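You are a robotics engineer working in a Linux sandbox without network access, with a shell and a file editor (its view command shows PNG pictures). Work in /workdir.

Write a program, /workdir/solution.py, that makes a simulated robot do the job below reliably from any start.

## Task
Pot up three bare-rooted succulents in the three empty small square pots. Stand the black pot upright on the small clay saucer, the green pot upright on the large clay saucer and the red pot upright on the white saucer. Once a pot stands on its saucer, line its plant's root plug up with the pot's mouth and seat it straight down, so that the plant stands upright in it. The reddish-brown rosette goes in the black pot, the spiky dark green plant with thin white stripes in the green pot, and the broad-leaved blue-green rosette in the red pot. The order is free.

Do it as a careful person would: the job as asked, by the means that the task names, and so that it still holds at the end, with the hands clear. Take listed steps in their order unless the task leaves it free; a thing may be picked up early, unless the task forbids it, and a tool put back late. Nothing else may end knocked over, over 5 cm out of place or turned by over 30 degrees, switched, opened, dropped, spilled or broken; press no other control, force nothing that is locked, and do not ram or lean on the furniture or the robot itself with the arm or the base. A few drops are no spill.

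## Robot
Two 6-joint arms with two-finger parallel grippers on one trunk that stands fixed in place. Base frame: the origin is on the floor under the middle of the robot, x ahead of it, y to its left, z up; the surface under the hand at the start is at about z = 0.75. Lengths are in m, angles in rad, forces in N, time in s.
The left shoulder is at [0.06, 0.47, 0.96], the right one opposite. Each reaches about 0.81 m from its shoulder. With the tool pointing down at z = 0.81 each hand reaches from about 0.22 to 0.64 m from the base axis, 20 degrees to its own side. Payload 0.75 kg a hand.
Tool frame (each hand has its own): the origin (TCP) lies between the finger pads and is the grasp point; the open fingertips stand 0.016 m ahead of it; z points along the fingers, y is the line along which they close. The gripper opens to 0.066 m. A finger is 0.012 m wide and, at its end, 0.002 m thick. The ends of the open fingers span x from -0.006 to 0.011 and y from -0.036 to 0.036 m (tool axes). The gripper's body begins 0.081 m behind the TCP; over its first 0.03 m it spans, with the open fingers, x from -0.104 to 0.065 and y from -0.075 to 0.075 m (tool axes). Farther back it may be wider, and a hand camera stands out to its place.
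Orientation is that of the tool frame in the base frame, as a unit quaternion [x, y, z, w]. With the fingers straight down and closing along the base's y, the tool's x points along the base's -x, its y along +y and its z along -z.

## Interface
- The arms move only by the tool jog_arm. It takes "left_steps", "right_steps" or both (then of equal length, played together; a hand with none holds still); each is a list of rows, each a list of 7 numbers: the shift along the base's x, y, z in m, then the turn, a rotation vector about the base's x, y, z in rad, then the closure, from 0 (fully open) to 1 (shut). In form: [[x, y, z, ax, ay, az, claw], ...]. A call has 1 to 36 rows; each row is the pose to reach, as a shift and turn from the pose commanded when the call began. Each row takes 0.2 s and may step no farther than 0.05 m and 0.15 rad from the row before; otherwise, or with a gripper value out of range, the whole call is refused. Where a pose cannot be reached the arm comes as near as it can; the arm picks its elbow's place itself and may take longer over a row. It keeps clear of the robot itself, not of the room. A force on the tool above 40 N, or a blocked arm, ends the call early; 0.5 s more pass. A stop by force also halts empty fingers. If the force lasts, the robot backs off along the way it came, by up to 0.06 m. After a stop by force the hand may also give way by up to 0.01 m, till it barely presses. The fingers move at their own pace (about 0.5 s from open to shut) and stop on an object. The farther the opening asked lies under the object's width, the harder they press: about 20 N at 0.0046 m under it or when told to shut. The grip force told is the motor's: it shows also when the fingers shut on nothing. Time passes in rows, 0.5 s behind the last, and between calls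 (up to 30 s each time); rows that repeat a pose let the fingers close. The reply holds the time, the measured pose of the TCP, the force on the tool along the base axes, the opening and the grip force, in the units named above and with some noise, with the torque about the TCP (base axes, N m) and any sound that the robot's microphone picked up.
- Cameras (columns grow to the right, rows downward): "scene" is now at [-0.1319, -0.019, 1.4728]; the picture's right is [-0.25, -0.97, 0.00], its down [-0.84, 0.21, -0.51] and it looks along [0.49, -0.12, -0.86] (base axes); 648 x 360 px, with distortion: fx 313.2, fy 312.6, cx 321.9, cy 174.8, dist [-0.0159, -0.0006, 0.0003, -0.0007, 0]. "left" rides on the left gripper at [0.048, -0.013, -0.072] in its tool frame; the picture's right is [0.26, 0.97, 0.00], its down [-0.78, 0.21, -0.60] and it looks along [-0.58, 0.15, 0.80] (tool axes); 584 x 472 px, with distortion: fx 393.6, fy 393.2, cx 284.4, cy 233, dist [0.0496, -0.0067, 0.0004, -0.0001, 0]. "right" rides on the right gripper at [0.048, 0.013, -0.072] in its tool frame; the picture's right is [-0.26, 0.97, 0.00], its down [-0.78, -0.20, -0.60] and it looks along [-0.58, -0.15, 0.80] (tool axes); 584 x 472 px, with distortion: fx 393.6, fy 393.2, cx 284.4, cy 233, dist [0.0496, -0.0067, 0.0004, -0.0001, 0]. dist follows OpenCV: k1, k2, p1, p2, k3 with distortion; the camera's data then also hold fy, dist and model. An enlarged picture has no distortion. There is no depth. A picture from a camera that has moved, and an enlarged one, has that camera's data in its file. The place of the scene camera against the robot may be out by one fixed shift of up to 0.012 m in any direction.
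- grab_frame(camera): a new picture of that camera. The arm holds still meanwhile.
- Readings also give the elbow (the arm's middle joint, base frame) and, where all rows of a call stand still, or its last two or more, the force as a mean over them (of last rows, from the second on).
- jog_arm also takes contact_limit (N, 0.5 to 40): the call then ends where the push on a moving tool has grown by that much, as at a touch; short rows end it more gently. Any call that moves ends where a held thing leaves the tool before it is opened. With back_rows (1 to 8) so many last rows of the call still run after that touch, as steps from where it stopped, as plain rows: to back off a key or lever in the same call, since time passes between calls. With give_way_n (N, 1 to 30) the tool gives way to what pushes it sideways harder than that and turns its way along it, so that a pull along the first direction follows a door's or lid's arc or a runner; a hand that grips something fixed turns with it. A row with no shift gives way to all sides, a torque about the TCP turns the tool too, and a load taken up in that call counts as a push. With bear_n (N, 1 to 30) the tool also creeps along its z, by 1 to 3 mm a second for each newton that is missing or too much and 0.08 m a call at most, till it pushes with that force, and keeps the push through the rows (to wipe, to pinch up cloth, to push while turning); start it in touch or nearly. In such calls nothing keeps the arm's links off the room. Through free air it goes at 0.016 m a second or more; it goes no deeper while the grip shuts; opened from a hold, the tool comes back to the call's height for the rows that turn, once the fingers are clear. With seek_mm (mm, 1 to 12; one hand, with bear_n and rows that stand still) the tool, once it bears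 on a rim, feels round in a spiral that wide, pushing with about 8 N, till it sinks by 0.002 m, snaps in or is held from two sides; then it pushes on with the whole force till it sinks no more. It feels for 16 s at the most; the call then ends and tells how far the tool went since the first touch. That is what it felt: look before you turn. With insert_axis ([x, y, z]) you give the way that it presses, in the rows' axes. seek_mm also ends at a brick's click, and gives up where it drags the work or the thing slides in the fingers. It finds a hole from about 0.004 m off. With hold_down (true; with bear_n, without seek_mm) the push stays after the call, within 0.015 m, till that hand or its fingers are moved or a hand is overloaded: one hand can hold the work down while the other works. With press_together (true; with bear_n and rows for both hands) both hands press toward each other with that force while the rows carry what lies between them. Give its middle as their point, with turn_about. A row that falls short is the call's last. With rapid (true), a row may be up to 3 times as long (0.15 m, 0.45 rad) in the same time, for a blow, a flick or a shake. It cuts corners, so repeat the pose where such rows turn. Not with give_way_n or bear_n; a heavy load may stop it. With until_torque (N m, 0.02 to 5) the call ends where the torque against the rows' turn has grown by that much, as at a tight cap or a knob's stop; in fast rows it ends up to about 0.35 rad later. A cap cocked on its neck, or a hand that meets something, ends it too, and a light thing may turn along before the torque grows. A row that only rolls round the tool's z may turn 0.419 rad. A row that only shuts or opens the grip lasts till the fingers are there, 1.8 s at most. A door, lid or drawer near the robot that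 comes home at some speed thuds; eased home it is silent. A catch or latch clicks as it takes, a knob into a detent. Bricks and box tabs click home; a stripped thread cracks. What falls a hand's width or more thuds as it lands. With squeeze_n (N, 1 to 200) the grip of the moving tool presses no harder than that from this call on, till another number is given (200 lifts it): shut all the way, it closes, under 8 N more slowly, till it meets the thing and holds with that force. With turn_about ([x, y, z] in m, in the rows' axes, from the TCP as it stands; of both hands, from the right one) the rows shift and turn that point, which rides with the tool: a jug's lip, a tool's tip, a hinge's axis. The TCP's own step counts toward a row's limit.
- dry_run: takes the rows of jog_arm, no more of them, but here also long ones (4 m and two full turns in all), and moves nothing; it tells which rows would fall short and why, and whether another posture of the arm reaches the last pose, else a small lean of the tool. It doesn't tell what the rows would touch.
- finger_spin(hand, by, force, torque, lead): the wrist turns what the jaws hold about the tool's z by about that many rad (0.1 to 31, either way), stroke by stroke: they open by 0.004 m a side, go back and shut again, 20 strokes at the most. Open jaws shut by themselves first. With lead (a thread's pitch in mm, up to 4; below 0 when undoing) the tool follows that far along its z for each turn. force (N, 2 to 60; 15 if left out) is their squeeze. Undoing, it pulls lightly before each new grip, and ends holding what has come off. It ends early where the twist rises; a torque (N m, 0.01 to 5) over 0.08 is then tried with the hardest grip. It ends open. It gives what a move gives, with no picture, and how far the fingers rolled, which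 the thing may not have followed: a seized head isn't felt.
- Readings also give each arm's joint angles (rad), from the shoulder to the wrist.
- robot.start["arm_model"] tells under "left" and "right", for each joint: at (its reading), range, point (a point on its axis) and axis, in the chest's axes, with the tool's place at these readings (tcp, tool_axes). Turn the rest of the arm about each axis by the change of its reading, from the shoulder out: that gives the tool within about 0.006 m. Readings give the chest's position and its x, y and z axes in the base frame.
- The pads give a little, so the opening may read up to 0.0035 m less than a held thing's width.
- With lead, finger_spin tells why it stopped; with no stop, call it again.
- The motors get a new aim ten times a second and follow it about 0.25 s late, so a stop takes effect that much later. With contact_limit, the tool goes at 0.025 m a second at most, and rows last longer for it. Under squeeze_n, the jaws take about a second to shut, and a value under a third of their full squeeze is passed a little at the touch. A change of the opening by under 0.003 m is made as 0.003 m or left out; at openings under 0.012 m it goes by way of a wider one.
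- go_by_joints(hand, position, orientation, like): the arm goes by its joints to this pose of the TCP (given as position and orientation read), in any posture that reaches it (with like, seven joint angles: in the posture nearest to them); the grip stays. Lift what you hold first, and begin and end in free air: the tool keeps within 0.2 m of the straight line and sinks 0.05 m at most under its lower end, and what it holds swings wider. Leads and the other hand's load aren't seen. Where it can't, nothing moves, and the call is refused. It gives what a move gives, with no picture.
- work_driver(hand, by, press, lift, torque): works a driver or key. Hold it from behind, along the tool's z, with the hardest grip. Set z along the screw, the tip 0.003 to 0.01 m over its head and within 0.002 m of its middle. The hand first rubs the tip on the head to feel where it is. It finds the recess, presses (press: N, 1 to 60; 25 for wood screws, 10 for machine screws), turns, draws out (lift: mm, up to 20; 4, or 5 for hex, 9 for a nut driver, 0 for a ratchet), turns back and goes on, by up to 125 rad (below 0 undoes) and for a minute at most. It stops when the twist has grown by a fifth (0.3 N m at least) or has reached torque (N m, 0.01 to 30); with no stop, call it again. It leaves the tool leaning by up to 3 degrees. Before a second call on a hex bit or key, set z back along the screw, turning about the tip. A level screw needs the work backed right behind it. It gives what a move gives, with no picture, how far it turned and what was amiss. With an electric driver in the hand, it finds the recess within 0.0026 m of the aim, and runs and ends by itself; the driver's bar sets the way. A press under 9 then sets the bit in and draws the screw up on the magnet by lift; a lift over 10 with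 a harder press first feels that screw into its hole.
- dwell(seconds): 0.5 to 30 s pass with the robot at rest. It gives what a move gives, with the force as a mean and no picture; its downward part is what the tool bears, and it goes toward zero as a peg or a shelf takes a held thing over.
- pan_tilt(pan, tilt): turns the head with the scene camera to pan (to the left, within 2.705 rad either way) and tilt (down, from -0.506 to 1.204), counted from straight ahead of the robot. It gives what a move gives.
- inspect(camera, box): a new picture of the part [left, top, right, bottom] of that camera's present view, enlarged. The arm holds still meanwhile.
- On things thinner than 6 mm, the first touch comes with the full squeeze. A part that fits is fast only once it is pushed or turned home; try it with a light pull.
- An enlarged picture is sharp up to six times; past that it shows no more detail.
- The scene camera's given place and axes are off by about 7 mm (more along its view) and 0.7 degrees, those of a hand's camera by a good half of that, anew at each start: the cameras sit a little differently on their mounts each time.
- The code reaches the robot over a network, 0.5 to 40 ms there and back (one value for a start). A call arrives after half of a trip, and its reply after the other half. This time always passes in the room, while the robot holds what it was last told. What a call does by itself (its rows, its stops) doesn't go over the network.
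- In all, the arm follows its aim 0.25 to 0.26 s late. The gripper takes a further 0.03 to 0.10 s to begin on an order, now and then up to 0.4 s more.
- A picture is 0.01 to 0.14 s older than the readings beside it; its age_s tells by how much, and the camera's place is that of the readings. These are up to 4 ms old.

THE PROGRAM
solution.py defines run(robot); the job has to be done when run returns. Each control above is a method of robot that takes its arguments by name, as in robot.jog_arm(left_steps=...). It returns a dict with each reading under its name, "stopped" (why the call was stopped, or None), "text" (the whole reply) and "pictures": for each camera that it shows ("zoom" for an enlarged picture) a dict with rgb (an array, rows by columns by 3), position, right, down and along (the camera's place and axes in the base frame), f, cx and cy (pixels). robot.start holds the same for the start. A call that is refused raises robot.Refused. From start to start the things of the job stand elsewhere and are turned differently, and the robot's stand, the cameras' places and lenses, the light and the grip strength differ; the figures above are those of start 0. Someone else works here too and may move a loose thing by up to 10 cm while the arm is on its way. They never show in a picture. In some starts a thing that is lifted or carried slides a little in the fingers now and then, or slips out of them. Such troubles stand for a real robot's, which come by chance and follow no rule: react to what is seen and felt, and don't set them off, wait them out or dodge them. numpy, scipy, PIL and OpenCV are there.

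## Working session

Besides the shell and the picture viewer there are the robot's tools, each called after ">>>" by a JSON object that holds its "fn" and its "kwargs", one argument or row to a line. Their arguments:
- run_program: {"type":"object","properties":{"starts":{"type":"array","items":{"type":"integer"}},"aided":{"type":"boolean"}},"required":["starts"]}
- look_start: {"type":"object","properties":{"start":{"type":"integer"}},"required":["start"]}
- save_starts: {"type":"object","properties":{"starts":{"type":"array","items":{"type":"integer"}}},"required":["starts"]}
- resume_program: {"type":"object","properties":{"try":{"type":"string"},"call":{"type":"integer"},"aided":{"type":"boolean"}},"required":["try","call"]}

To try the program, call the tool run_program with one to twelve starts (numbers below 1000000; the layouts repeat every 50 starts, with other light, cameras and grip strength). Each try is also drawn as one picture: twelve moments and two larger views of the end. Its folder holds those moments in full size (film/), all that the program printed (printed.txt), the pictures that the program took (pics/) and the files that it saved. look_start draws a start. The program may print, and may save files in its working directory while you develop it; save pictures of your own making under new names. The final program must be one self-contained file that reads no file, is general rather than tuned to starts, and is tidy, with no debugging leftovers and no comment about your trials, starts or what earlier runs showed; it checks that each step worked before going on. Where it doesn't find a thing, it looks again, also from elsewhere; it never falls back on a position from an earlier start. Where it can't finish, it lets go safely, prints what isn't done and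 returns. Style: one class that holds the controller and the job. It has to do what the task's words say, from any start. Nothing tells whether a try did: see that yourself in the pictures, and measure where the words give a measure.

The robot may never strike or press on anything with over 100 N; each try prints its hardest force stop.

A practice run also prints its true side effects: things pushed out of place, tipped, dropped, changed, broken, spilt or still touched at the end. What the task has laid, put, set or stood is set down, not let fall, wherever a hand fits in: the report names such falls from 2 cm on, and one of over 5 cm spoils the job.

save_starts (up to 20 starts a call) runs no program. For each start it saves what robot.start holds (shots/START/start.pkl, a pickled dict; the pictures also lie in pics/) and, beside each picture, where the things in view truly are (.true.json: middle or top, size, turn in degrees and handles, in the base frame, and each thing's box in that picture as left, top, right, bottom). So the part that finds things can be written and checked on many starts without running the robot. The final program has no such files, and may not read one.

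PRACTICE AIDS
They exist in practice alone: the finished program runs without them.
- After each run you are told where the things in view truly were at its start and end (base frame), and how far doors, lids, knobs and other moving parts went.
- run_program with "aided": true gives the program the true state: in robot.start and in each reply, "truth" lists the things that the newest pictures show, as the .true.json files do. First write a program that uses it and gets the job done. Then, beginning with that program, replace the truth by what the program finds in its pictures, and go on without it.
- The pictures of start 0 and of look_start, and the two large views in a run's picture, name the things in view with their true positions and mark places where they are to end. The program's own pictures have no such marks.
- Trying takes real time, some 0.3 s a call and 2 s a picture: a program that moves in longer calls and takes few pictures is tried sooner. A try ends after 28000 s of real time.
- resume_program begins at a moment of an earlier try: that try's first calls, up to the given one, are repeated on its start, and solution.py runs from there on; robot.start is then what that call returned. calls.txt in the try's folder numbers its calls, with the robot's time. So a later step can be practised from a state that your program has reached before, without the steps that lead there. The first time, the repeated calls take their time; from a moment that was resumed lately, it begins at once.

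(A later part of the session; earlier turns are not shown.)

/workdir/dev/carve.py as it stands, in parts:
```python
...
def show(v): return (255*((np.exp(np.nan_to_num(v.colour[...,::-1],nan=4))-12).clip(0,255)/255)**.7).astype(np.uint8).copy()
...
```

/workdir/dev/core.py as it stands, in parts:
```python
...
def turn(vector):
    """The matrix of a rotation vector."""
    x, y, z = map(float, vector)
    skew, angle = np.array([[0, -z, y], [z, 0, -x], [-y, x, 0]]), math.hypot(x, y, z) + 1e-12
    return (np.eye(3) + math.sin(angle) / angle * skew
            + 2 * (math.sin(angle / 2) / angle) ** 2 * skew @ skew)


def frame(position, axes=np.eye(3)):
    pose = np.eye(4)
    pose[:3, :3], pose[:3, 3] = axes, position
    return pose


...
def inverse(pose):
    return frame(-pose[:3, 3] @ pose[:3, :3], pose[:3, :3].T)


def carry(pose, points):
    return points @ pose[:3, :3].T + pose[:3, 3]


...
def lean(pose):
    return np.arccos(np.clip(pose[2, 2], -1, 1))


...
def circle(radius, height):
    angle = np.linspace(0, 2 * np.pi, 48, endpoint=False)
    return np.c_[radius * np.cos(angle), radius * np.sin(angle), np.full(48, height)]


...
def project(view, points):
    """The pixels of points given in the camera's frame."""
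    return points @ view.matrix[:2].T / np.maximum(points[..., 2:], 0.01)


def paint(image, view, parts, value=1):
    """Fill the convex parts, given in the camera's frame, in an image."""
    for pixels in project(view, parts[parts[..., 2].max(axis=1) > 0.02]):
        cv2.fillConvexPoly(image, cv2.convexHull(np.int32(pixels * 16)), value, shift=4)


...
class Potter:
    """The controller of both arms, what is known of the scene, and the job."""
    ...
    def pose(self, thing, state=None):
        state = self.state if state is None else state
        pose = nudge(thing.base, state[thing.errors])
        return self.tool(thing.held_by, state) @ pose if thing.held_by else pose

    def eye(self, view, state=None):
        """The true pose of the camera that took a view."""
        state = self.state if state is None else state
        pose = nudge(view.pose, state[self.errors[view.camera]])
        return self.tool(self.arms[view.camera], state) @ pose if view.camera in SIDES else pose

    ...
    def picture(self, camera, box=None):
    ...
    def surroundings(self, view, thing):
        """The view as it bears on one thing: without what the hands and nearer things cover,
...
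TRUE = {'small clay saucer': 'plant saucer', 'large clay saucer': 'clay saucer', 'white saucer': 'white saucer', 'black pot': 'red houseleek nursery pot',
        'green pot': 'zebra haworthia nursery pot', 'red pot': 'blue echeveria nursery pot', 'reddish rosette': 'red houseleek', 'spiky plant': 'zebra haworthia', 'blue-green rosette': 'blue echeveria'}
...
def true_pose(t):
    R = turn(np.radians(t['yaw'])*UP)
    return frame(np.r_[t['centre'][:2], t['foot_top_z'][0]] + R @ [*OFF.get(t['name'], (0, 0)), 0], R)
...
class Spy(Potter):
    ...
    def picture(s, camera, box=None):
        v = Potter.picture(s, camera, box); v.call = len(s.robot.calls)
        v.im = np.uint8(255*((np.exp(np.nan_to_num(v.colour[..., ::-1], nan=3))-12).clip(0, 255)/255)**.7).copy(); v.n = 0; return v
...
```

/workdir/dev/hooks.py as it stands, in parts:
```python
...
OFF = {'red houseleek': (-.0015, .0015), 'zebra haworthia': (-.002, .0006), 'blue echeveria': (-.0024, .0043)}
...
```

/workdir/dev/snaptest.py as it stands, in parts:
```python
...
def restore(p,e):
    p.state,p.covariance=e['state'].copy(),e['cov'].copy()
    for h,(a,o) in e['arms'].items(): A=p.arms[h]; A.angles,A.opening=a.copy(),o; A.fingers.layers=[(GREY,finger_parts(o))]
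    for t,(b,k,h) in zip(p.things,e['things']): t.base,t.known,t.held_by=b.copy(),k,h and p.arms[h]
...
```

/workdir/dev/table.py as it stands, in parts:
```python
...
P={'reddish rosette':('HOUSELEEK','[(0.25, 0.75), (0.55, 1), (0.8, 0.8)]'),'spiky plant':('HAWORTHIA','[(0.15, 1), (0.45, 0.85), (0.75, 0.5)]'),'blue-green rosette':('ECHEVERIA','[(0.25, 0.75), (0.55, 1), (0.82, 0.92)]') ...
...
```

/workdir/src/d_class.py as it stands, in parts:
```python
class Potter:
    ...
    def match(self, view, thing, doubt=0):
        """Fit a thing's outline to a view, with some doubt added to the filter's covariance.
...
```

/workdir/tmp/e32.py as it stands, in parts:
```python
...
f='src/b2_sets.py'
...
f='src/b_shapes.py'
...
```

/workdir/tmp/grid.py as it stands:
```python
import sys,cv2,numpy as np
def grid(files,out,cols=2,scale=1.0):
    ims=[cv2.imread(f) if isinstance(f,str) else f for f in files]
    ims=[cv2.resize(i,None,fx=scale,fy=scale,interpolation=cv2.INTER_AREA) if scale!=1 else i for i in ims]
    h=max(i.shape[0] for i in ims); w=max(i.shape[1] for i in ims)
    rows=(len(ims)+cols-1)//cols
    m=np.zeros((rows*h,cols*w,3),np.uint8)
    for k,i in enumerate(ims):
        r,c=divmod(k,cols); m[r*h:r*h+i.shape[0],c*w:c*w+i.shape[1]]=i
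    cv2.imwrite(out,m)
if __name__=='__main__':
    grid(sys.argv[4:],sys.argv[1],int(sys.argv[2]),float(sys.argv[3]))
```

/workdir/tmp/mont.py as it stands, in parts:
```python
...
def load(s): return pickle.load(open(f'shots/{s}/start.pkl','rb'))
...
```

View /workdir/tmp/o.png

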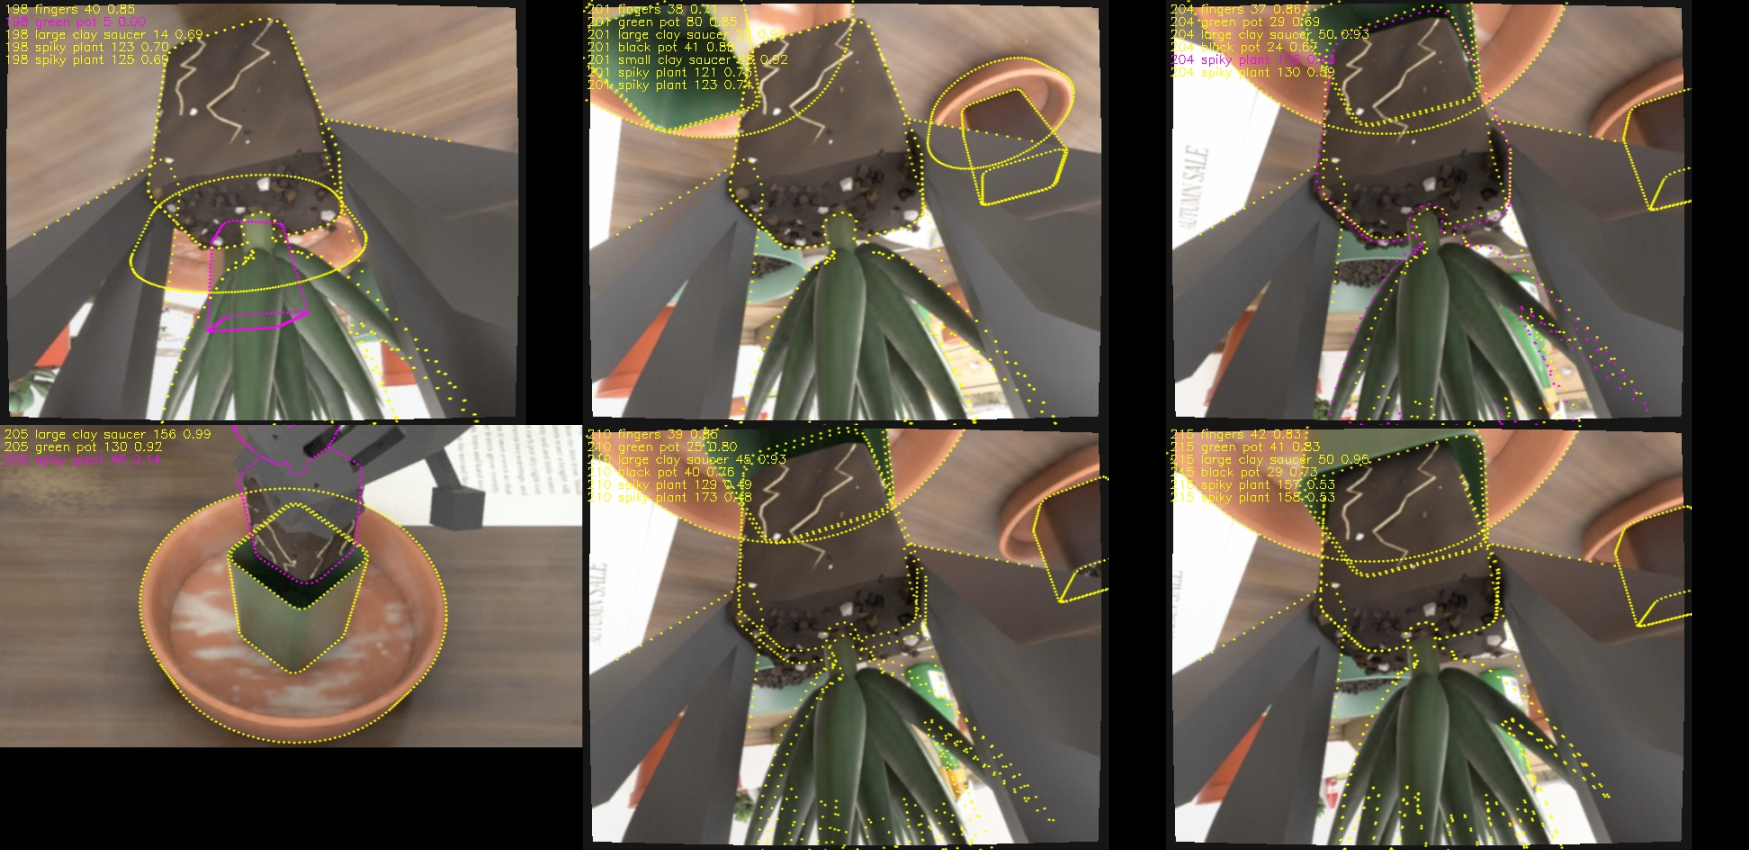

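```bash
cd /workdir && for a in "028_start127 HOU" "028_start101 ECH" "028_start117 ECH" "028_start127 ECH" "028_start108 HAW" "028_start122 HAW"; do set -- $a; echo "== $a"; f=$(python3 dev/lg.py $1 0 999 x | grep "PLACE $2" | tail -1 | cut -d' ' -f1); l=$(python3 dev/lg.py $1 0 999 x | grep "PLACED $2" | tail -1| cut -d' ' -f1); python3 dev/lg.py $1 $((f-3)) $l v | python3 -c "
import sys,re
k='$2'; p={'HOU':'bP','HAW':'gP','ECH':'rP'}[k]
for l in sys.stdin:
    if re.match(r'\d+ [lrs]\d*:',l):
        h,b=l.strip().split(':',1); print(h,';'.join(x for x in b.split(';') if k in x or p in x))
"; done
```

```text
== 028_start127 HOU
61 l  bP 27 0.97 [11.1 1.4 0.0|0|t1/0]; HOU 156 0.75 [9.0 0.5 0.2|0]; HOU? 152 0.77 [9.0 0.6 0.2|0]
64 l  HOU 114 0.75 [8.9 -0.6 0.1|1|t1/0]; HOU? 114 0.74 [9.3 -1.1 0|0|t1/0]
67 l  bP 62 0.83 [11.2 1.7 0.1|-0|t1/0]; HOU 122 0.36 [9.6 1.7 -4.5|7|t2/7]; HOU? 106 0.79 [14.9 -3.3 -1.3|5|t6/7]
71 l  bP 56 0.73 [10.9 1.0 0.0|1|t1/0]; HOU 106 0.63 [12.3 2.3 -0.5|5|t1/6]; HOU? 119 0.63 [3.1 1.0 -1.2|-0|t5/6]
72 s  bP 133 0.86 [10.9 1.5 -0.1|0|t1/0]; HOU 79 0.45 [3.3 0.2 -0.4|-1|t5/6]
75 l  bP 37 0.84 [10.9 1.7 -0.1|0|t1/0]; HOU 117 0.54 [8.0 -2.2 1.5|-2|t1/8]; HOU? 111 0.68 [13.6 -7.3 4.7|-2|t8/8]
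80 l  bP 44 0.50 [8.3 -2.9 0.0|0|t1/0]; HOU 91 0.56 [8.6 -3.6 3.5|-1|t1/10]; HOU? 89 0.68 [9.7 -3.4 0.4|1|t1/10]
== 028_start101 ECH
74 r  ECH 195 0.65 [3.3 -0.4 -0.7|-0|t1/0]; ECH? 196 0.67 [4.2 0.1 -0.6|-0]
77 r  ECH 143 0.53 [9.1 0 -1.3|3|t2/7]; ECH? 148 0.47 [11.7 3.0 -3.5|3|t3/7]
80 r  rP 141 0.52 [3.9 -2.1 -0.7|-0|t1/0]; ECH 141 0.45 [8.7 2.3 -3.0|2|t1/6]; ECH? 137 0.59 [16.9 8.5 0.5|4|t10/6]
83 r  rP 55 0.44 [4.1 -1.9 -0.5|-0|t1/0]; ECH 136 0.48 [8.6 3.4 5.4|5|t1/14]; ECH? 124 0.50 [7.9 3.3 8.8|5|t3/14]
84 s  rP 137 0.90 [4.2 -1.9 -0.7|-0|t1/0]; ECH 75 0.16 [8.7 3.1 5.2|5|t1/14]
87 r  rP 95 0.41 [4.1 -2.0 -0.7|-2|t1/0]; ECH 140 0.54 [9.3 3.9 4.6|4|t1/13]; ECH? 149 0.56 [9.7 3.2 3.3|2|t3/13]
91 r  rP 97 0.35 [3.8 0 0.3|-1|t1/1]; ECH 134 0.49 [9.2 5.6 1.8|1|t0/12]; ECH? 134 0.51 [7.5 5.4 0.7|1|t2/12]
== 028_start117 ECH
89 r  ECH 229 0.83 [7.8 -0.3 -0.4|1|t1/0]; ECH? 231 0.85 [7.7 -0.1 -0.4|1|t1/0]
92 r  ECH 157 0.63 [11.8 -5.3 0.0|4|t3/7]; ECH? 161 0.59 [12.6 -5.6 -0.2|4|t4/7]
96 r  rP 98 0.68 [7.9 -1.3 -0.3|-0|t1/0]; ECH 164 0.55 [7.3 4.4 1.7|5|t2/8]; ECH? 158 0.59 [5.5 -6.4 6.9|6|t6/8]
99 r  rP 30 0.73 [8.1 -1.6 -0.3|-1|t1/0]; ECH 134 0.49 [9.0 4.7 0.9|6|t2/9]; ECH? 112 0.54 [5.8 2.9 13.0|3|t1/9]
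100 s  rP 134 0.90 [7.8 -1.1 -0.3|-0|t1/0]; ECH 93 0.19 [9.3 4.4 2.1|6|t2/9]
103 r  rP 4 0.00 [7.8 -1.1 -0.3|-0|t1/0]; ECH 129 0.45 [7.5 3.7 2.6|7|t0/9]; ECH? 110 0.63 [4.9 1.9 12.2|5|t3/9]
106 r  rP 19 0.63 [5.1 1.2 -0.3|6|t1/0]; ECH 98 0.56 [7.6 2.0 11.3|5|t1/10]; ECH? 84 0.69 [8.7 3.2 13.3|4|t3/10]
== 028_start127 ECH
129 r  ECH 111 0.71 [5.7 1.2 0.0|1|t1/0]; ECH? 110 0.73 [6.0 1.2 0.1|1]
132 r  ECH 85 0.47 [4.3 3.7 2.5|8|t0/9]; ECH? 79 0.56 [-0.5 2.8 8.9|8|t4/9]
135 r  rP 119 0.50 [4.1 -1.9 -0.2|-0|t1/0]; ECH 87 0.50 [5.7 0.8 2.9|8|t1/9]; ECH? 80 0.57 [2.2 2.5 7.4|3|t5/9]
139 r  rP 104 0.40 [4.3 -2.0 -0.1|-0|t1/0]; ECH 86 0.53 [6.0 -1.0 1.9|7|t0/7]; ECH? 71 0.46 [8.1 -1.0 -3.8|7|t2/7]
140 s  rP 134 0.94 [4.3 -1.3 -0.4|0|t1/0]; ECH 74 0.65 [5.3 -0.3 1.3|7|t0/7]
142 r  rP 100 0.39 [4.0 -1.8 -0.6|-0|t1/0]; ECH 83 0.53 [5.1 -0.1 0.6|7|t1/7]; ECH? 75 0.61 [5.0 -0.1 3.0|6|t2/7]
144 r  rP 95 0.38 [4.6 -3.0 -0.4|-1|t1/0]; ECH 67 0.53 [4.5 -1.3 1.1|7|t0/7]; ECH? 63 0.57 [5.2 -1.4 0.2|6|t1/7]
== 028_start108 HAW
256 r  HAW 246 0.59 [1.5 -3.7 -0.1|-0|t2/0]; HAW? 256 0.61 [1.5 -3.5 0|0|t2/0]
259 r  HAW 176 0.49 [0.4 -3.5 0.9|2|t2/1]; HAW? 165 0.52 [-1.4 2.5 -5.1|-4|t5/1]
262 r  gP 120 0.94 [2.7 -3.1 -1.2|1|t1/0]; HAW 182 0.64 [0.5 -1.1 1.5|2|t1/3]; HAW? 140 0.63 [3.8 1.4 -1.0|2|t8/3]
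266 r  gP 56 0.93 [2.5 -2.9 -1.2|0|t1/0]; HAW 174 0.49 [0.8 -2.1 1.7|2|t1/2]; HAW? 191 0.44 [-3.9 -5.1 -7.3|2|t9/2]
267 s  gP 130 0.95 [2.1 -3.1 -1.1|0|t1/0]; HAW 39 0.41 [0.8 -3.2 2.2|2|t1/2]
269 r  gP 56 0.84 [2.0 -3.1 -1.0|0|t1/0]; HAW 174 0.49 [0.7 -1.7 2.6|2|t1/3]; HAW? 177 0.54 [1.7 -1.5 2.5|2|t1/3]
274 r  gP 61 0.82 [2.0 -2.3 -0.8|1|t1/0]; HAW 156 0.57 [0.6 -1.2 3.5|1|t1/4]; HAW? 133 0.56 [1.2 -0.7 3.1|1|t1/4]
== 028_start122 HAW
228 r  HAW 215 0.64 [2.0 0.6 -0.5|-0]; HAW? 216 0.67 [1.5 0.2 -0.5|-0]
231 r  HAW 136 0.73 [1.1 0 -0.1|-2|t2/2]; HAW? 128 0.73 [1.1 0.1 -0.1|-1|t2/2]
234 r  gP 85 0.91 [4.8 -1.8 -1.0|0|t1/0]; HAW 142 0.67 [4.6 -1.9 -0.2|-1|t1/2]; HAW? 159 0.65 [5.0 -1.6 -1.9|-1|t2/2]
238 r  gP 28 0.68 [5.3 -1.9 -0.7|0|t1/0]; HAW 158 0.50 [4.7 0.9 -2.2|-1|t1/2]; HAW? 124 0.63 [4.9 1.5 1.2|0|t3/2]
239 s  gP 132 0.95 [4.3 -1.3 -0.8|-0|t1/0]; HAW 44 0.32 [4.1 0.3 -1.8|-1|t1/2]
244 r  gP 34 0.65 [4.1 -1.4 -0.7|-0|t1/0]; HAW 159 0.58 [3.7 -0.1 -2.7|-1|t1/2]; HAW? 179 0.51 [1.7 -2.5 -3.0|-1|t4/2]
247 r  gP 37 0.81 [4.6 -1.1 -0.6|0|t1/0]; HAW 143 0.56 [4.3 1.1 -0.7|-1|t1/3]; HAW? 180 0.59 [2.8 -0.5 -0.9|-2|t4/3]
```

```bash
cd /workdir && python3 tmp/grid.py tmp/o.png 3 0.8 runs/028_start101/v074.jpg runs/028_start101/v077.jpg runs/028_start101/v083.jpg runs/028_start127/v061.jpg runs/028_start127/v064.jpg runs/028_start127/v071.jpg; cat > tmp/t27.py <<'EOF'
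"""true tilt and yaw change at the grasp"""
import sys,glob,pickle,re,collections,numpy as np
S={'reddish rosette':'HOU','spiky plant':'HAW','blue-green rosette':'ECH'}
D=collections.defaultdict(list)
for run in sorted(sum([glob.glob('/workdir/runs/'+a) for a in sys.argv[1:]],[])):
    last=None
    for l in open(run+'/log.txt'):
        m=re.match(r"(\d+) (PICK|PLACE) (.*?) (left|right) cost \S+ side (\d) pitch (\S+).*'yaw': (\S+), 'tilt': (\d+)",l)
        if not m or m[3] not in S: continue
        if m[2]=='PICK': last=float(m[7])
        else: D[S[m[3]],m[5]].append('%s/%.0f(%s)'%(m[8],(float(m[7])-last+180)%360-180,m[6][1:]))
for k in sorted(D): print(*k,*D[k])
EOF
python3 tmp/t27.py '019*' '023*' '026*'; echo; python3 tmp/t27.py '027*' '028*'
```

```text
ECH 0 0/1(.05) 0/0(.05) 6/-1(.05) 2/0(.05) 14/-5(.05) 1/1(.05) 0/0(.05) 0/0(.25) 0/0(.05) 0/1(.05) 0/-1(.05) 2/0(.05) 4/0(.05) 3/-1(.05) 4/0(.05) 4/0(.05) 6/0(.05) 1/-1(.05) 4/0(.05) 3/0(.05) 2/0(.25) 7/-1(.05)
ECH 2 4/-2(.05) 0/0(.05) 1/-2(.25) 0/-1(.05) 0/-1(.05)
HAW 1 1/4(.45) 1/2(.45) 1/2(.45) 1/2(.45) 0/-1(.60) 2/2(.45) 1/2(.45) 2/2(.45) 2/2(.45) 2/4(.45) 2/3(.45) 1/2(.45)
HAW 2 0/0(.45) 0/0(.45)
HAW 3 0/0(.45) 0/1(.45) 1/-1(.45) 0/0(.45) 1/0(.45) 2/-1(.45) 1/0(.45) 0/-1(.45) 1/0(.45) 0/-1(.45) 0/0(.60) 1/0(.45)
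HOU 1 0/0(.05) 0/0(.05) 0/0(.05) 0/0(.25)
HOU 2 0/0(.25) 0/0(.25) 1/0(.05)
HOU 3 0/-1(.05) 0/0(.05) 0/0(.05) 0/0(.05) 0/1(.25) 0/0(.25) 0/0(.05) 0/-1(.05) 0/0(.05) 0/0(.05) 0/-1(.05) 0/0(.05) 0/-1(.05) 0/-1(.05) 0/0(.05) 0/0(.05) 0/1(.25)

ECH 0 8/-7(.05) 6/-5(.05) 2/-4(.05) 7/-6(.05) 8/-6(.05) 4/-1(.05) 3/-2(.25) 4/-1(.05) 7/-6(.05) 8/-7(.05) 6/-2(.05) 6/-5(.05) 7/-4(.05) 5/-2(.05)
ECH 2 8/-6(.05) 1/-1(.25) 6/-4(.05) 9/-5(.05) 9/-6(.05) 9/-6(.05) 9/-6(.05)
HAW 1 0/0(.60) 2/1(.45) 2/1(.45) 1/0(.60) 1/6(.45) 1/2(.45) 0/0(.60) 2/1(.45) 2/2(.45) 1/0(.60) 2/2(.45)
HAW 3 0/-1(.60) 1/-1(.45) 1/0(.60) 0/1(.45) 0/0(.45) 0/-1(.45) 1/0(.45) 0/0(.60) 0/-1(.45) 1/-1(.45) 0/-1(.45) 0/1(.45) 0/0(.45)
HOU 1 1/-2(.05) 12/-4(.05) 5/-5(.05) 1/-1(.05) 1/-1(.05)
HOU 2 0/1(.05) 3/-3(.05)
HOU 3 0/0(.05) 0/0(.05) 0/-1(.05) 0/0(.05) 0/-1(.05) 0/0(.25) 1/-3(.25) 1/-4(.25) 0/-1(.05) 0/-1(.25) 0/0(.05) 0/0(.05) 0/0(.05) 0/-1(.05) 0/-1(.05) 0/0(.05) 0/0(.05)
```

View /workdir/tmp/o.png

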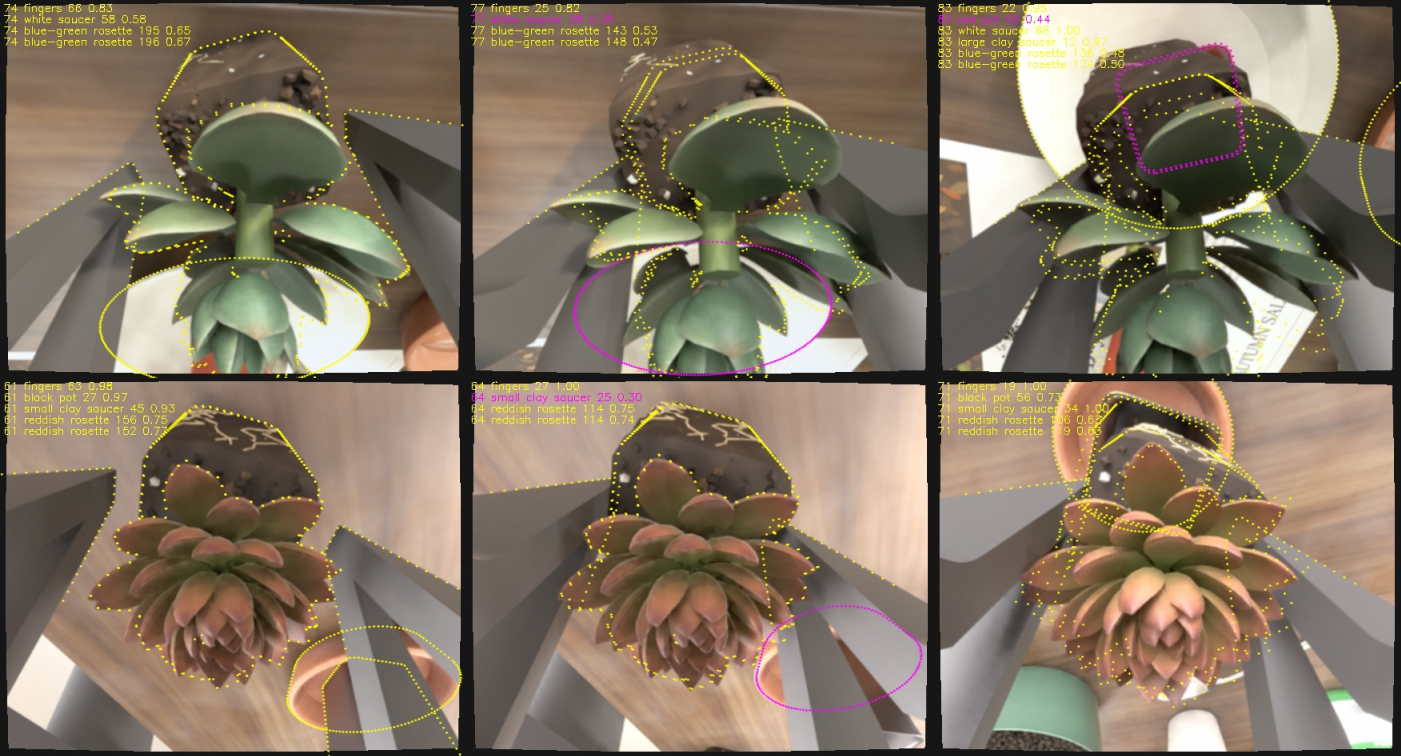

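```bash
cd /workdir && export OMP_NUM_THREADS=1 && ls runs/*/snaps.pkl | wc -l && time python3 dev/snap.py '028*' 2>&1 | tail -12
```

```text
20
('/workdir/runs/028_start105', 51, 231, 231)
('/workdir/runs/028_start108', 54, 287, 287)
('/workdir/runs/028_start117', 69, 288, 288)
('/workdir/runs/028_start122', 52, 255, 255)
('/workdir/runs/028_start127', 51, 236, 236)
Setback: the black pot is not where it should be
Setback: the spiky plant is not where it should be
Setback: the blue-green rosette is not where it should be
Setback: the blue-green rosette is not where it should be
Not done: the green pot does not stand in the large clay saucer
Not done: the spiky plant does not stand in the green pot
('/workdir/runs/028_start129', 53, 235, 235)
real	7m2.249s
user	12m25.773s
sys	0m18.059s
```

```bash
cd /workdir && cp -r src src_v3 && cat >> src/c_vision.py <<'EOF'


def texture(view):
    """The fine pattern of light and dark in a view, free of shading."""
    grey = np.nan_to_num(view.colour.mean(axis=2), nan=4)
    return np.uint8(np.clip(128 + 250 * (grey - cv2.GaussianBlur(grey, (0, 0), 6)), 0, 255))


def landmarks(view, thing, pose):
    """The corners in the texture of a thing at this pose in the camera's frame: their pixels,
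    and the points of the thing that they show."""
    parts = [part for _, layer in thing.layers for part in carry(pose, layer)]
    mask = np.zeros(view.colour.shape[:2], np.uint8)
    for part in parts:
        paint(mask, view, part[None])
    mask = cv2.erode(mask * np.isfinite(view.colour[..., 0]), np.ones((9, 9), np.uint8))
    corners = cv2.goodFeaturesToTrack(texture(view), 250, 0.01, 7, mask=mask, blockSize=5)
    pixels = np.zeros((0, 2), np.float32) if corners is None else corners[:, 0]
    rays = np.c_[pixels, np.ones(len(pixels))] @ np.linalg.inv(view.matrix).T
    depth = np.full(len(rays), np.inf)
    for part in parts:
        planes = ConvexHull(part).equations
        slopes = rays @ planes[:, :3].T
        enters = np.where(slopes < 0, -planes[:, 3] / slopes, 0).max(axis=1)
        leaves = np.where(slopes > 0, -planes[:, 3] / slopes, np.inf).min(axis=1)
        depth = np.where(enters < leaves, np.minimum(depth, enters), depth)
    hit = np.isfinite(depth)
    return pixels[hit], carry(inverse(pose), rays[hit] * depth[hit, None])
EOF
cat > dev/held.py <<'EOF'
"""replay the carries of recorded runs with the present watch: python3 dev/held.py RUNS"""
import sys,glob,pickle,os,time; sys.path.insert(0,'/workdir/dev')
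from core import *
import core
from multiprocessing import Pool
from snaptest import restore
cv2.setNumThreads(1)
class One:
    def __init__(s,st): s.start=st
    def grab_frame(s,camera): return s.reply
    def inspect(s,camera,box): return s.reply
def decode(r):
    r=dict(r); r['pictures']={c:dict(q,rgb=cv2.imdecode(q['rgb'],1)) for c,q in r['pictures'].items()}; return r
def episodes(run):
    st,calls=pickle.load(open(run+'/tap.pkl','rb')); S=pickle.load(open(run+'/snaps.pkl','rb')); rb=One(st); p=Potter(rb); E=[]
    for k,e in enumerate(S):
        held=lambda e:any(h for b,kn,h in e['things'])
        if k and held(e) and not held(S[k-1]): E.append([S[k-1],e])
        elif held(e): E[-1].append(e)
    return p,rb,calls,E
def truth(calls,n,name):
    for m in range(n,max(n-4,0),-1):
        for t in calls[m-1][2].get('truth',[]):
            if t['name']==TRUE[name] and calls[m-1][0]=='jog_arm': return t
EOF
cat > tmp/k1.py <<'EOF'
import sys; sys.path[:0]=['/workdir/dev']
from held import *
def pairs(run):
    p,rb,calls,E=episodes(run); out=[]
    for ep in E:
        t=next(t for t in p.things if t.name==ep[0]['names'][0])
        if not t.leafy: continue
        L=[]
        for e in ep:
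            restore(p,e['after'] if e['ok'] else e); arm=p.arms[e['hand']]; rb.reply=decode(calls[e['call']-1][2]); v=p.picture(arm.name); sc=p.surroundings(v,t)
            tr=truth(calls,e['call'],t.name); sup=truth(calls,e['call'],t.support.name)
            L.append(dict(call=e['call'],colour=v.colour.astype(np.float16),hidden=np.isnan(sc.colour[...,0]),matrix=v.matrix,eye=p.eye(v),pose=p.pose(t),truth=tr,off=p.pose(t.support)[:3,3]-true_pose(sup)[:3,3] if sup else np.zeros(3)))
        out.append((os.path.basename(run),t.name,L))
    return out
if __name__=='__main__':
    R=sum(Pool(2).map(pairs,sorted(glob.glob('/workdir/runs/028*')+glob.glob('/workdir/runs/026*'))),[])
    pickle.dump(R,open('/tmp/pairs.pkl','wb')); print(len(R))
EOF
python3 dev/mk.py; export OMP_NUM_THREADS=1; time python3 tmp/k1.py; ls -la /tmp/pairs.pkl
```

```text
53
-rw-r--r-- 1 agent agent 405372888 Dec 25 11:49 /tmp/pairs.pkl
real	0m18.416s
user	0m14.295s
sys	0m15.258s
```

```bash
cd /workdir && cat > tmp/k2.py <<'EOF'
import sys; sys.path[:0]=['/workdir/dev']
from held import *
R=pickle.load(open('/tmp/pairs.pkl','rb')); st=pickle.load(open('shots/0/start.pkl','rb')); P=Potter(One(st)); T={t.name:t for t in P.things}
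CEN={'reddish rosette':.043,'spiky plant':.053,'blue-green rosette':.047}
def view(e): return SimpleNamespace(matrix=e['matrix'],colour=np.where(e['hidden'][...,None],np.nan,e['colour'].astype(np.float32)))
def lk(a,b,pixels):
    kw=dict(winSize=(W,W),maxLevel=LV)
    new=cv2.calcOpticalFlowPyrLK(a,b,pixels,None,**kw)[0]; back=cv2.calcOpticalFlowPyrLK(b,a,new,None,**kw)[0]
    return new,np.linalg.norm(back-pixels,axis=1)<1.5
def ncc(a,b,pixels,h=8,r=40):
    A,B=(np.pad(i,h+r,constant_values=128) for i in (a,b)); new=[]; ok=[]
    for x,y in pixels.astype(int):
        s=cv2.matchTemplate(B[y:y+2*(h+r)+1,x:x+2*(h+r)+1],A[y+r:y+r+2*h+1,x+r:x+r+2*h+1],cv2.TM_CCOEFF_NORMED)
        _,best,_,at=cv2.minMaxLoc(s); new.append(np.add(at,(x-r,y-r))); ok.append(best>.6)
    new=cv2.calcOpticalFlowPyrLK(a,b,pixels,np.float32(new),winSize=(13,13),maxLevel=0,flags=cv2.OPTFLOW_USE_INITIAL_FLOW)[0]
    return new,np.array(ok)
def follow(old,new,t,pose):
    pixels,points=landmarks(old,t,pose)
    moved,ok=FLOW(texture(old),texture(new),pixels)
    if ok.sum()<8: return pose,0,len(ok)
    good,r,v,inl=cv2.solvePnPRansac(points[ok],moved[ok].astype(float),new.matrix,None,cv2.Rodrigues(pose[:3,:3])[0],pose[:3,3:].copy(),True,300,TH)
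    if not good: return pose,0,len(ok)
    return frame(v.ravel(),turn(r.ravel())),len(inl),len(ok)
def err(e,pose,t):
    tr=e['truth']; c=carry(pose,np.array([*(-np.array(OFF[TRUE[t.name]])),CEN[t.name]]))
    return (c-tr['centre']-e['off'])*1e3,np.degrees(lean(pose))-tr['tilt']
def test(show=False):
    A=[];B=[];N=[]
    for run,name,L in R:
        t=T[name]; pose=inverse(L[0]['eye'])@L[0]['pose']; row=''
        for a,b in zip(L,L[1:]):
            pose,n,m=follow(view(a),view(b),t,pose); N.append(n)
            if b['truth'] is None: continue
            c,d=err(b,b['eye']@pose,t); c0,d0=err(b,b['pose'],t); row+=' | %d/%d t%d %+.0f(%+.0f) %.0f(%.0f)'%(n,m,b['truth']['tilt'],d,d0,np.linalg.norm(c),np.linalg.norm(c0))
            if b is L[-2] and len(L)>5: A.append([abs(d),np.linalg.norm(c)]); B.append([abs(d0),np.linalg.norm(c0)])
        if show: print(run[:3],run[-3:],name[:4]+row)
    f=lambda X:np.round(np.percentile(X,[50,90,100],axis=0).T,1).tolist()
    print('new',f(A),'old',f(B),'inliers',np.percentile(N,[0,2,10,50]),len(A))
if __name__=='__main__':
    W,LV,TH=17,3,2.; FLOW=lk; test()
    FLOW=ncc; test(True)
EOF
time python3 tmp/k2.py | cut -c1-175
```

```text
new [[0.7, 5.9, 11.2], [2.1, 7.8, 15.0]] old [[1.3, 4.4, 10.2], [2.9, 5.6, 10.8]] inliers [  0.    8.8  68.  155. ] 26
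026 t54 blue | 58/238 t5 -2(-2) 4(4)
026 t54 redd | 128/250 t0 +1(+3) 3(4)
026 t54 spik | 123/213 t1 +0(+0) 2(3)
026 t55 spik | 105/250 t2 -1(-1) 3(3)
026 t55 blue | 146/250 t3 -1(-1) 2(3)
026 t55 redd | 140/250 t0 +0(+2) 2(3)
026 t55 spik | 134/250 t1 +0(-0) 4(3)
026 t67 spik | 128/205 t1 +1(+1) 0(2)
026 t67 blue | 69/188 t6 -1(-1) 2(2)
026 t67 redd | 94/233 t3 -0(+1) 2(4)
026 t72 spik | 102/209 t1 -0(-0) 2(2)
026 t72 blue | 176/250 t3 -0(+0) 3(3)
026 t72 redd | 144/250 t0 +1(+3) 1(2)
026 t72 spik | 95/250 t1 +1(+1) 1(2)
026 t73 spik | 113/167 t4 -0(-1) 2(2)
026 t73 blue | 96/250 t5 -1(-1) 3(3)
026 t73 redd | 57/250 t3 -0(-1) 3(3)
026 t73 spik | 96/190 t3 -0(-2) 1(2)
026 t74 spik | 134/216 t1 +1(+3) 3(3)
026 t74 blue | 71/163 t5 -1(-1) 3(3)
026 t74 redd | 180/243 t0 +0(+3) 1(2)
026 t74 spik | 135/250 t0 +2(+4) 2(3)
026 t75 spik | 117/153 t0 +1(+4) 2(1)
026 t75 blue | 103/186 t5 -2(-1) 3(3)
026 t75 spik | 147/184 t0 +2(+3) 3(2)
026 t76 blue | 70/174 t5 -0(-1) 2(3)
026 t76 spik | 129/192 t0 +1(+1) 1(1)
028 101 blue | 39/238 t7 +0(-5) 2(6) | 142/190 t6 -1(+4) 1(9) | 147/182 t14 -1(-13) 2(9) | 188/195 t13 -1(-10) 2(11) | 166/200 t12 -1(-12) 3(10)
028 101 redd | 209/250 t0 +1(+1) 1(1) | 72/250 t1 -0(+0) 5(5) | 247/250 t0 +1(+1) 2(1) | 249/250 t1 -0(-0) 2(1) | 248/250 t1 +1(-0) 2(2)
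028 101 spik | 140/185 t0 +0(+2) 0(2) | 102/162 t2 -0(-1) 3(1) | 165/174 t2 +0(-1) 4(3) | 172/175 t1 +1(-0) 3(3) | 165/166 t1 -0(-1) 2(2)
028 104 blue | 7/200 t8 -4(-3) 4(4) | 66/160 t3 +2(-2) 4(4) | 156/191 t2 +2(-1) 3(3) | 182/186 t1 +3(-1) 4(4) | 184/196 t1 +3(-1) 4(4)
028 104 redd | 183/204 t0 +1(+2) 2(3) | 186/226 t3 -1(-3) 4(4) | 246/250 t3 -1(-2) 4(4) | 250/250 t3 -1(-3) 4(4) | 250/250 t3 -1(-3) 5(5)
028 104 spik | 108/216 t2 -0(-1) 2(2) | 101/183 t0 +1(+1) 3(3) | 199/221 t2 -0(-2) 2(3) | 218/223 t2 -0(-1) 1(3) | 199/209 t2 +0(-2) 1(3)
028 105 blue | 51/250 t6 -2(-1) 2(1) | 97/250 t1 +0(-1) 3(3) | 172/246 t1 +0(-0) 2(2) | 179/250 t2 -1(-2) 2(2) | 181/250 t2 -1(-2) 2(2)
028 105 redd | 184/250 t0 +0(+1) 4(5) | 133/250 t2 -1(-1) 5(5) | 215/220 t2 -1(-1) 2(2) | 208/211 t1 -0(-0) 3(3) | 200/205 t1 +0(-0) 1(1)
028 105 spik | 117/250 t2 -0(-0) 3(3) | 96/198 t2 +1(-1) 3(2) | 166/175 t1 +1(+0) 2(2) | 158/168 t3 -0(-3) 1(2) | 170/179 t2 +1(-2) 1(2)
028 108 blue | 38/195 t6 -1(-2) 1(1) | 77/160 t3 -1(-2) 2(2) | 151/185 t3 -0(-2) 2(2) | 162/191 t2 -2(-1) 2(2) | 154/169 t1 +0(+0) 3(4)
028 108 redd | 129/250 t1 -0(+0) 4(4) | 133/250 t1 -1(-0) 1(1) | 225/250 t1 +0(+0) 1(1) | 226/250 t1 -0(-0) 1(1) | 230/250 t2 -0(-1) 1(1)
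028 108 spik | 120/181 t1 +1(+1) 2(3) | 86/162 t3 +1(-2) 2(2) | 146/156 t2 +2(-1) 2(3) | 137/140 t3 +2(-2) 2(2) | 146/152 t4 +2(-3) 2(2)
028 117 blue | 19/177 t7 -1(-4) 1(4) | 40/178 t8 -1(-6) 2(7) | 124/145 t9 -2(-7) 2(7) | 162/179 t9 -1(-6) 2(6) | 161/175 t10 -2(-9) 6(7)
028 117 redd | 125/250 t0 +1(+2) 1(1) | 108/250 t2 -0(-1) 3(3) | 241/250 t1 +0(-0) 1(1) | 245/250 t1 -0(+0) 1(1) | 236/250 t1 -0(-1) 2(2)
028 117 spik | 149/235 t0 +2(+3) 2(3) | 175/203 t2 -2(-2) 2(2) | 207/223 t2 -2(-2) 2(1) | 218/230 t2 -1(-2) 1(2) | 73/222 t7 -2(-5) 4(3)
028 117 spik | 148/216 t1 +1(+1) 2(3) | 178/204 t1 -0(+0) 1(2) | 211/229 t2 -1(-2) 1(2) | 213/223 t2 -1(-2) 1(1) | 181/250 t1 +1(+1) 2(2)
028 117 spik | 158/237 t0 +2(+2) 2(3) | 190/219 t2 -1(-2) 2(2) | 91/225 t5 -1(-2) 1(4) | 205/213 t2 -1(-2) 1(5) | 201/210 t2 -1(-2) 1(4)
028 122 redd | 177/250 t0 +1(+2) 2(2) | 144/250 t3 -1(-1) 6(6) | 233/250 t0 +0(+1) 3(3) | 223/225 t0 +0(+1) 3(3) | 213/218 t2 -1(-2) 3(3)
028 122 blue | 51/250 t5 -2(-2) 1(1) | 19/214 t9 -2(-1) 4(8) | 181/250 t2 -0(-1) 3(2) | 196/250 t0 +3(+1) 3(2) | 207/250 t1 +3(-0) 3(2)
028 122 spik | 101/250 t2 -0(-0) 3(4) | 102/250 t2 +0(+0) 1(4) | 199/250 t2 -0(-1) 2(5) | 202/250 t2 +0(-1) 1(4) | 201/250 t3 -0(+1) 2(4)
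028 127 redd | 149/250 t0 +1(+1) 3(3) | 0/250 t7 -5(-1) 9(6) | 196/218 t6 +2(-1) 8(6) | 200/243 t8 -4(-0) 6(5) | 204/250 t10 +2(-9) 7(5)
028 127 blue | 0/229 t9 -9(-9) 4(4) | 88/235 t9 -8(-8) 6(3) | 157/194 t7 -6(-7) 7(2) | 217/250 t7 -6(-6) 7(3) | 194/250 t7 -5(-7) 8(4)
028 127 spik | 136/192 t0 +1(+2) 2(1) | 76/186 t4 -2(-2) 1(1) | 163/166 t3 -1(-2) 1(4) | 166/166 t3 -1(-3) 1(5) | 163/164 t3 -1(-2) 1(5)
028 129 redd | 189/250 t0 +1(+1) 1(1) | 149/250 t1 +0(+0) 8(8) | 242/250 t1 +0(+0) 1(1) | 247/250 t1 -0(-0) 1(1) | 249/250 t1 -0(-0) 1(0)
028 129 blue | 0/184 t9 -9(-4) 6(2) | 100/148 t5 -1(-1) 8(1) | 121/146 t1 +7(-0) 8(2) | 149/163 t1 +7(-0) 8(3) | 149/168 t1 +7(-0) 8(2)
028 129 spik | 134/181 t0 +1(+2) 2(3) | 87/156 t3 -1(-3) 2(1) | 177/190 t3 -1(+4) 1(3) | 178/205 t5 +0(-3) 2(8) | 171/184 t5 +1(-5) 1(8)
new [[0.9, 3.2, 7.0], [2.0, 5.2, 7.8]] old [[1.3, 4.4, 10.2], [2.9, 5.6, 10.8]] inliers [  0.    8.4  70.6 154. ] 26
real	0m39.441s
user	0m36.962s
sys	0m2.664s
```

```bash
cd /workdir && cat > tmp/k3.py <<'EOF'
import sys; sys.path[:0]=['/workdir/tmp']
import k2
from k2 import *
def pnp(points,pix,K,th):
    if len(points)<8: return None,0
    good,r,v,inl=cv2.solvePnPRansac(points,pix.astype(float),K,None,iterationsCount=3000,reprojectionError=th,confidence=.9999,flags=cv2.SOLVEPNP_AP3P)
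    if not good: return None,0
    inl=inl.ravel(); r,v=cv2.solvePnPRefineLM(points[inl],pix[inl].astype(float),K,None,r,v)
    return frame(v.ravel(),turn(r.ravel())),len(inl)
def coarse(a,b,pixels,h,r):
    A,B=(np.pad(i,h+r,constant_values=128) for i in (a,b)); new=[]
    for x,y in pixels.astype(int):
        s=cv2.matchTemplate(B[y:y+2*(h+r)+1,x:x+2*(h+r)+1],A[y+r:y+r+2*h+1,x+r:x+r+2*h+1],cv2.TM_CCOEFF_NORMED)
        new.append(np.add(cv2.minMaxLoc(s)[3],(x-r,y-r)))
    return np.float32(new)
def follow(old,new,t,pose):
    pixels,points=landmarks(old,t,pose); a,b=texture(old),texture(new)
    guess,n=pnp(points,coarse(a,b,pixels,H,RR),new.matrix,T1)
    if guess is None: return pose,0,0
    for _ in range(PASS):
        at=np.float32(project(new,carry(guess,points)))
        if WARP:
            Hm=cv2.estimateAffine2D(pixels,at,ransacReprojThreshold=50)[0]; a2=cv2.warpAffine(a,Hm,a.shape[::-1]); p2=np.float32(pixels@Hm[:,:2].T+Hm[:,2])
        else: a2,p2=a,pixels
        at=cv2.calcOpticalFlowPyrLK(a2,b,p2,at,winSize=(13,13),maxLevel=0,flags=cv2.OPTFLOW_USE_INITIAL_FLOW)[0]
        g,m=pnp(points,at,new.matrix,T2)
        if g is None: return pose,0,n
        guess=g
    return guess,m,n
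k2.follow=follow
if __name__=='__main__':
    for H,RR,T1,T2,PASS,WARP in eval(sys.argv[1]):
        print(H,RR,T1,T2,PASS,WARP,end=' '); t0=time.time(); test(len(sys.argv)>2); print(round(time.time()-t0))
EOF
export OMP_NUM_THREADS=1; python3 tmp/k3.py '[(8,60,4,2,1,0),(11,60,5,2,1,0),(8,80,4,2,2,0)]' > tmp/a.txt & python3 tmp/k3.py '[(8,60,4,2,1,1),(11,70,6,3,1,0),(11,70,6,2,0+1,1)]'; wait; cat tmp/a.txt
```

```text
8 60 4 2 1 1 new [[0.8, 2.1, 9.3], [2.0, 5.6, 7.4]] old [[1.3, 4.4, 10.2], [2.9, 5.6, 10.8]] inliers [ 12.   26.2  82.8 160. ] 26
66
11 70 6 3 1 0 new [[0.8, 2.0, 8.9], [1.9, 4.8, 8.2]] old [[1.3, 4.4, 10.2], [2.9, 5.6, 10.8]] inliers [ 20.   44.6  99.6 166. ] 26
54
11 70 6 2 1 1 new [[1.0, 1.9, 9.8], [2.0, 6.0, 9.6]] old [[1.3, 4.4, 10.2], [2.9, 5.6, 10.8]] inliers [ 15.   25.4  79.8 157. ] 26
62
8 60 4 2 1 0 new [[0.7, 2.0, 11.4], [1.9, 5.1, 10.3]] old [[1.3, 4.4, 10.2], [2.9, 5.6, 10.8]] inliers [ 11.   27.   83.6 159. ] 26
63
11 60 5 2 1 0 new [[0.8, 2.3, 20.1], [2.0, 5.0, 13.8]] old [[1.3, 4.4, 10.2], [2.9, 5.6, 10.8]] inliers [ 11.   25.2  82.2 159. ] 26
60
8 80 4 2 2 0 new [[0.7, 1.7, 7.9], [1.9, 3.8, 5.9]] old [[1.3, 4.4, 10.2], [2.9, 5.6, 10.8]] inliers [ 15.   24.3  83.6 162. ] 26
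90
```

```bash
cd /workdir && export OMP_NUM_THREADS=1; python3 tmp/k3.py '[(8,80,4,2,2,0)]' show | awk '{n=0; for(i=1;i<=NF;i++) if($i ~ /^[0-9]+\/[0-9]+$/){split($i,a,"/"); if(a[1]<50) n=1}; if(n) print}' | cut -c1-175; python3 - <<'EOF'
import sys; sys.path[:0]=['/workdir/tmp']
from k2 import *
ims=[]
for run,name,L in R:
    for r,n,k in (('028_start127','redd',1),('028_start127','blue',0),('028_start129','blue',0)):
        if run==r and name[:4]==n:
            t=T[name]; a,b=L[k],L[k+1]; px,_=landmarks(view(a),t,inverse(a['eye'])@a['pose']); A=cv2.cvtColor(texture(view(a)),8)
            for u in px: cv2.circle(A,tuple(map(int,u)),2,(0,0,255),-1)
            ims.append(np.vstack([A,cv2.cvtColor(texture(view(b)),8)]))
cv2.imwrite('tmp/o.png',cv2.resize(np.hstack(ims),None,fx=.8,fy=.8))
EOF
```

```text
028 104 blue | 20/23 t8 -1(-3) 3(4) | 77/77 t3 -1(-2) 3(4) | 160/163 t2 -1(-1) 2(3) | 181/183 t1 -0(-1) 3(4) | 185/185 t1 -1(-1) 3(4)
028 117 blue | 34/45 t7 -1(-4) 2(4) | 56/66 t8 -1(-6) 2(7) | 128/125 t9 -2(-7) 2(7) | 169/166 t9 -1(-6) 2(6) | 164/164 t10 -2(-9) 6(7)
028 122 blue | 76/86 t5 -2(-2) 1(1) | 42/49 t9 -1(-1) 5(8) | 195/208 t2 -2(-1) 4(2) | 211/210 t0 +1(+1) 3(2) | 215/219 t1 +1(-0) 3(2)
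028 127 redd | 170/184 t0 +0(+1) 3(3) | 23/23 t7 -2(-1) 9(6) | 200/208 t6 -2(-1) 7(6) | 192/203 t8 -1(-0) 6(5) | 203/209 t10 -1(-9) 8(5)
028 127 blue | 23/28 t9 -2(-9) 2(4) | 101/123 t9 -2(-8) 2(3) | 157/164 t7 -1(-7) 2(2) | 216/211 t7 -2(-6) 3(3) | 214/211 t7 -2(-7) 4(4)
028 129 blue | 15/18 t9 -2(-4) 6(2) | 95/124 t5 +3(-1) 7(1) | 154/164 t1 +8(-0) 6(2) | 166/163 t1 +8(-0) 6(3) | 166/167 t1 +8(-0) 6(2)
```

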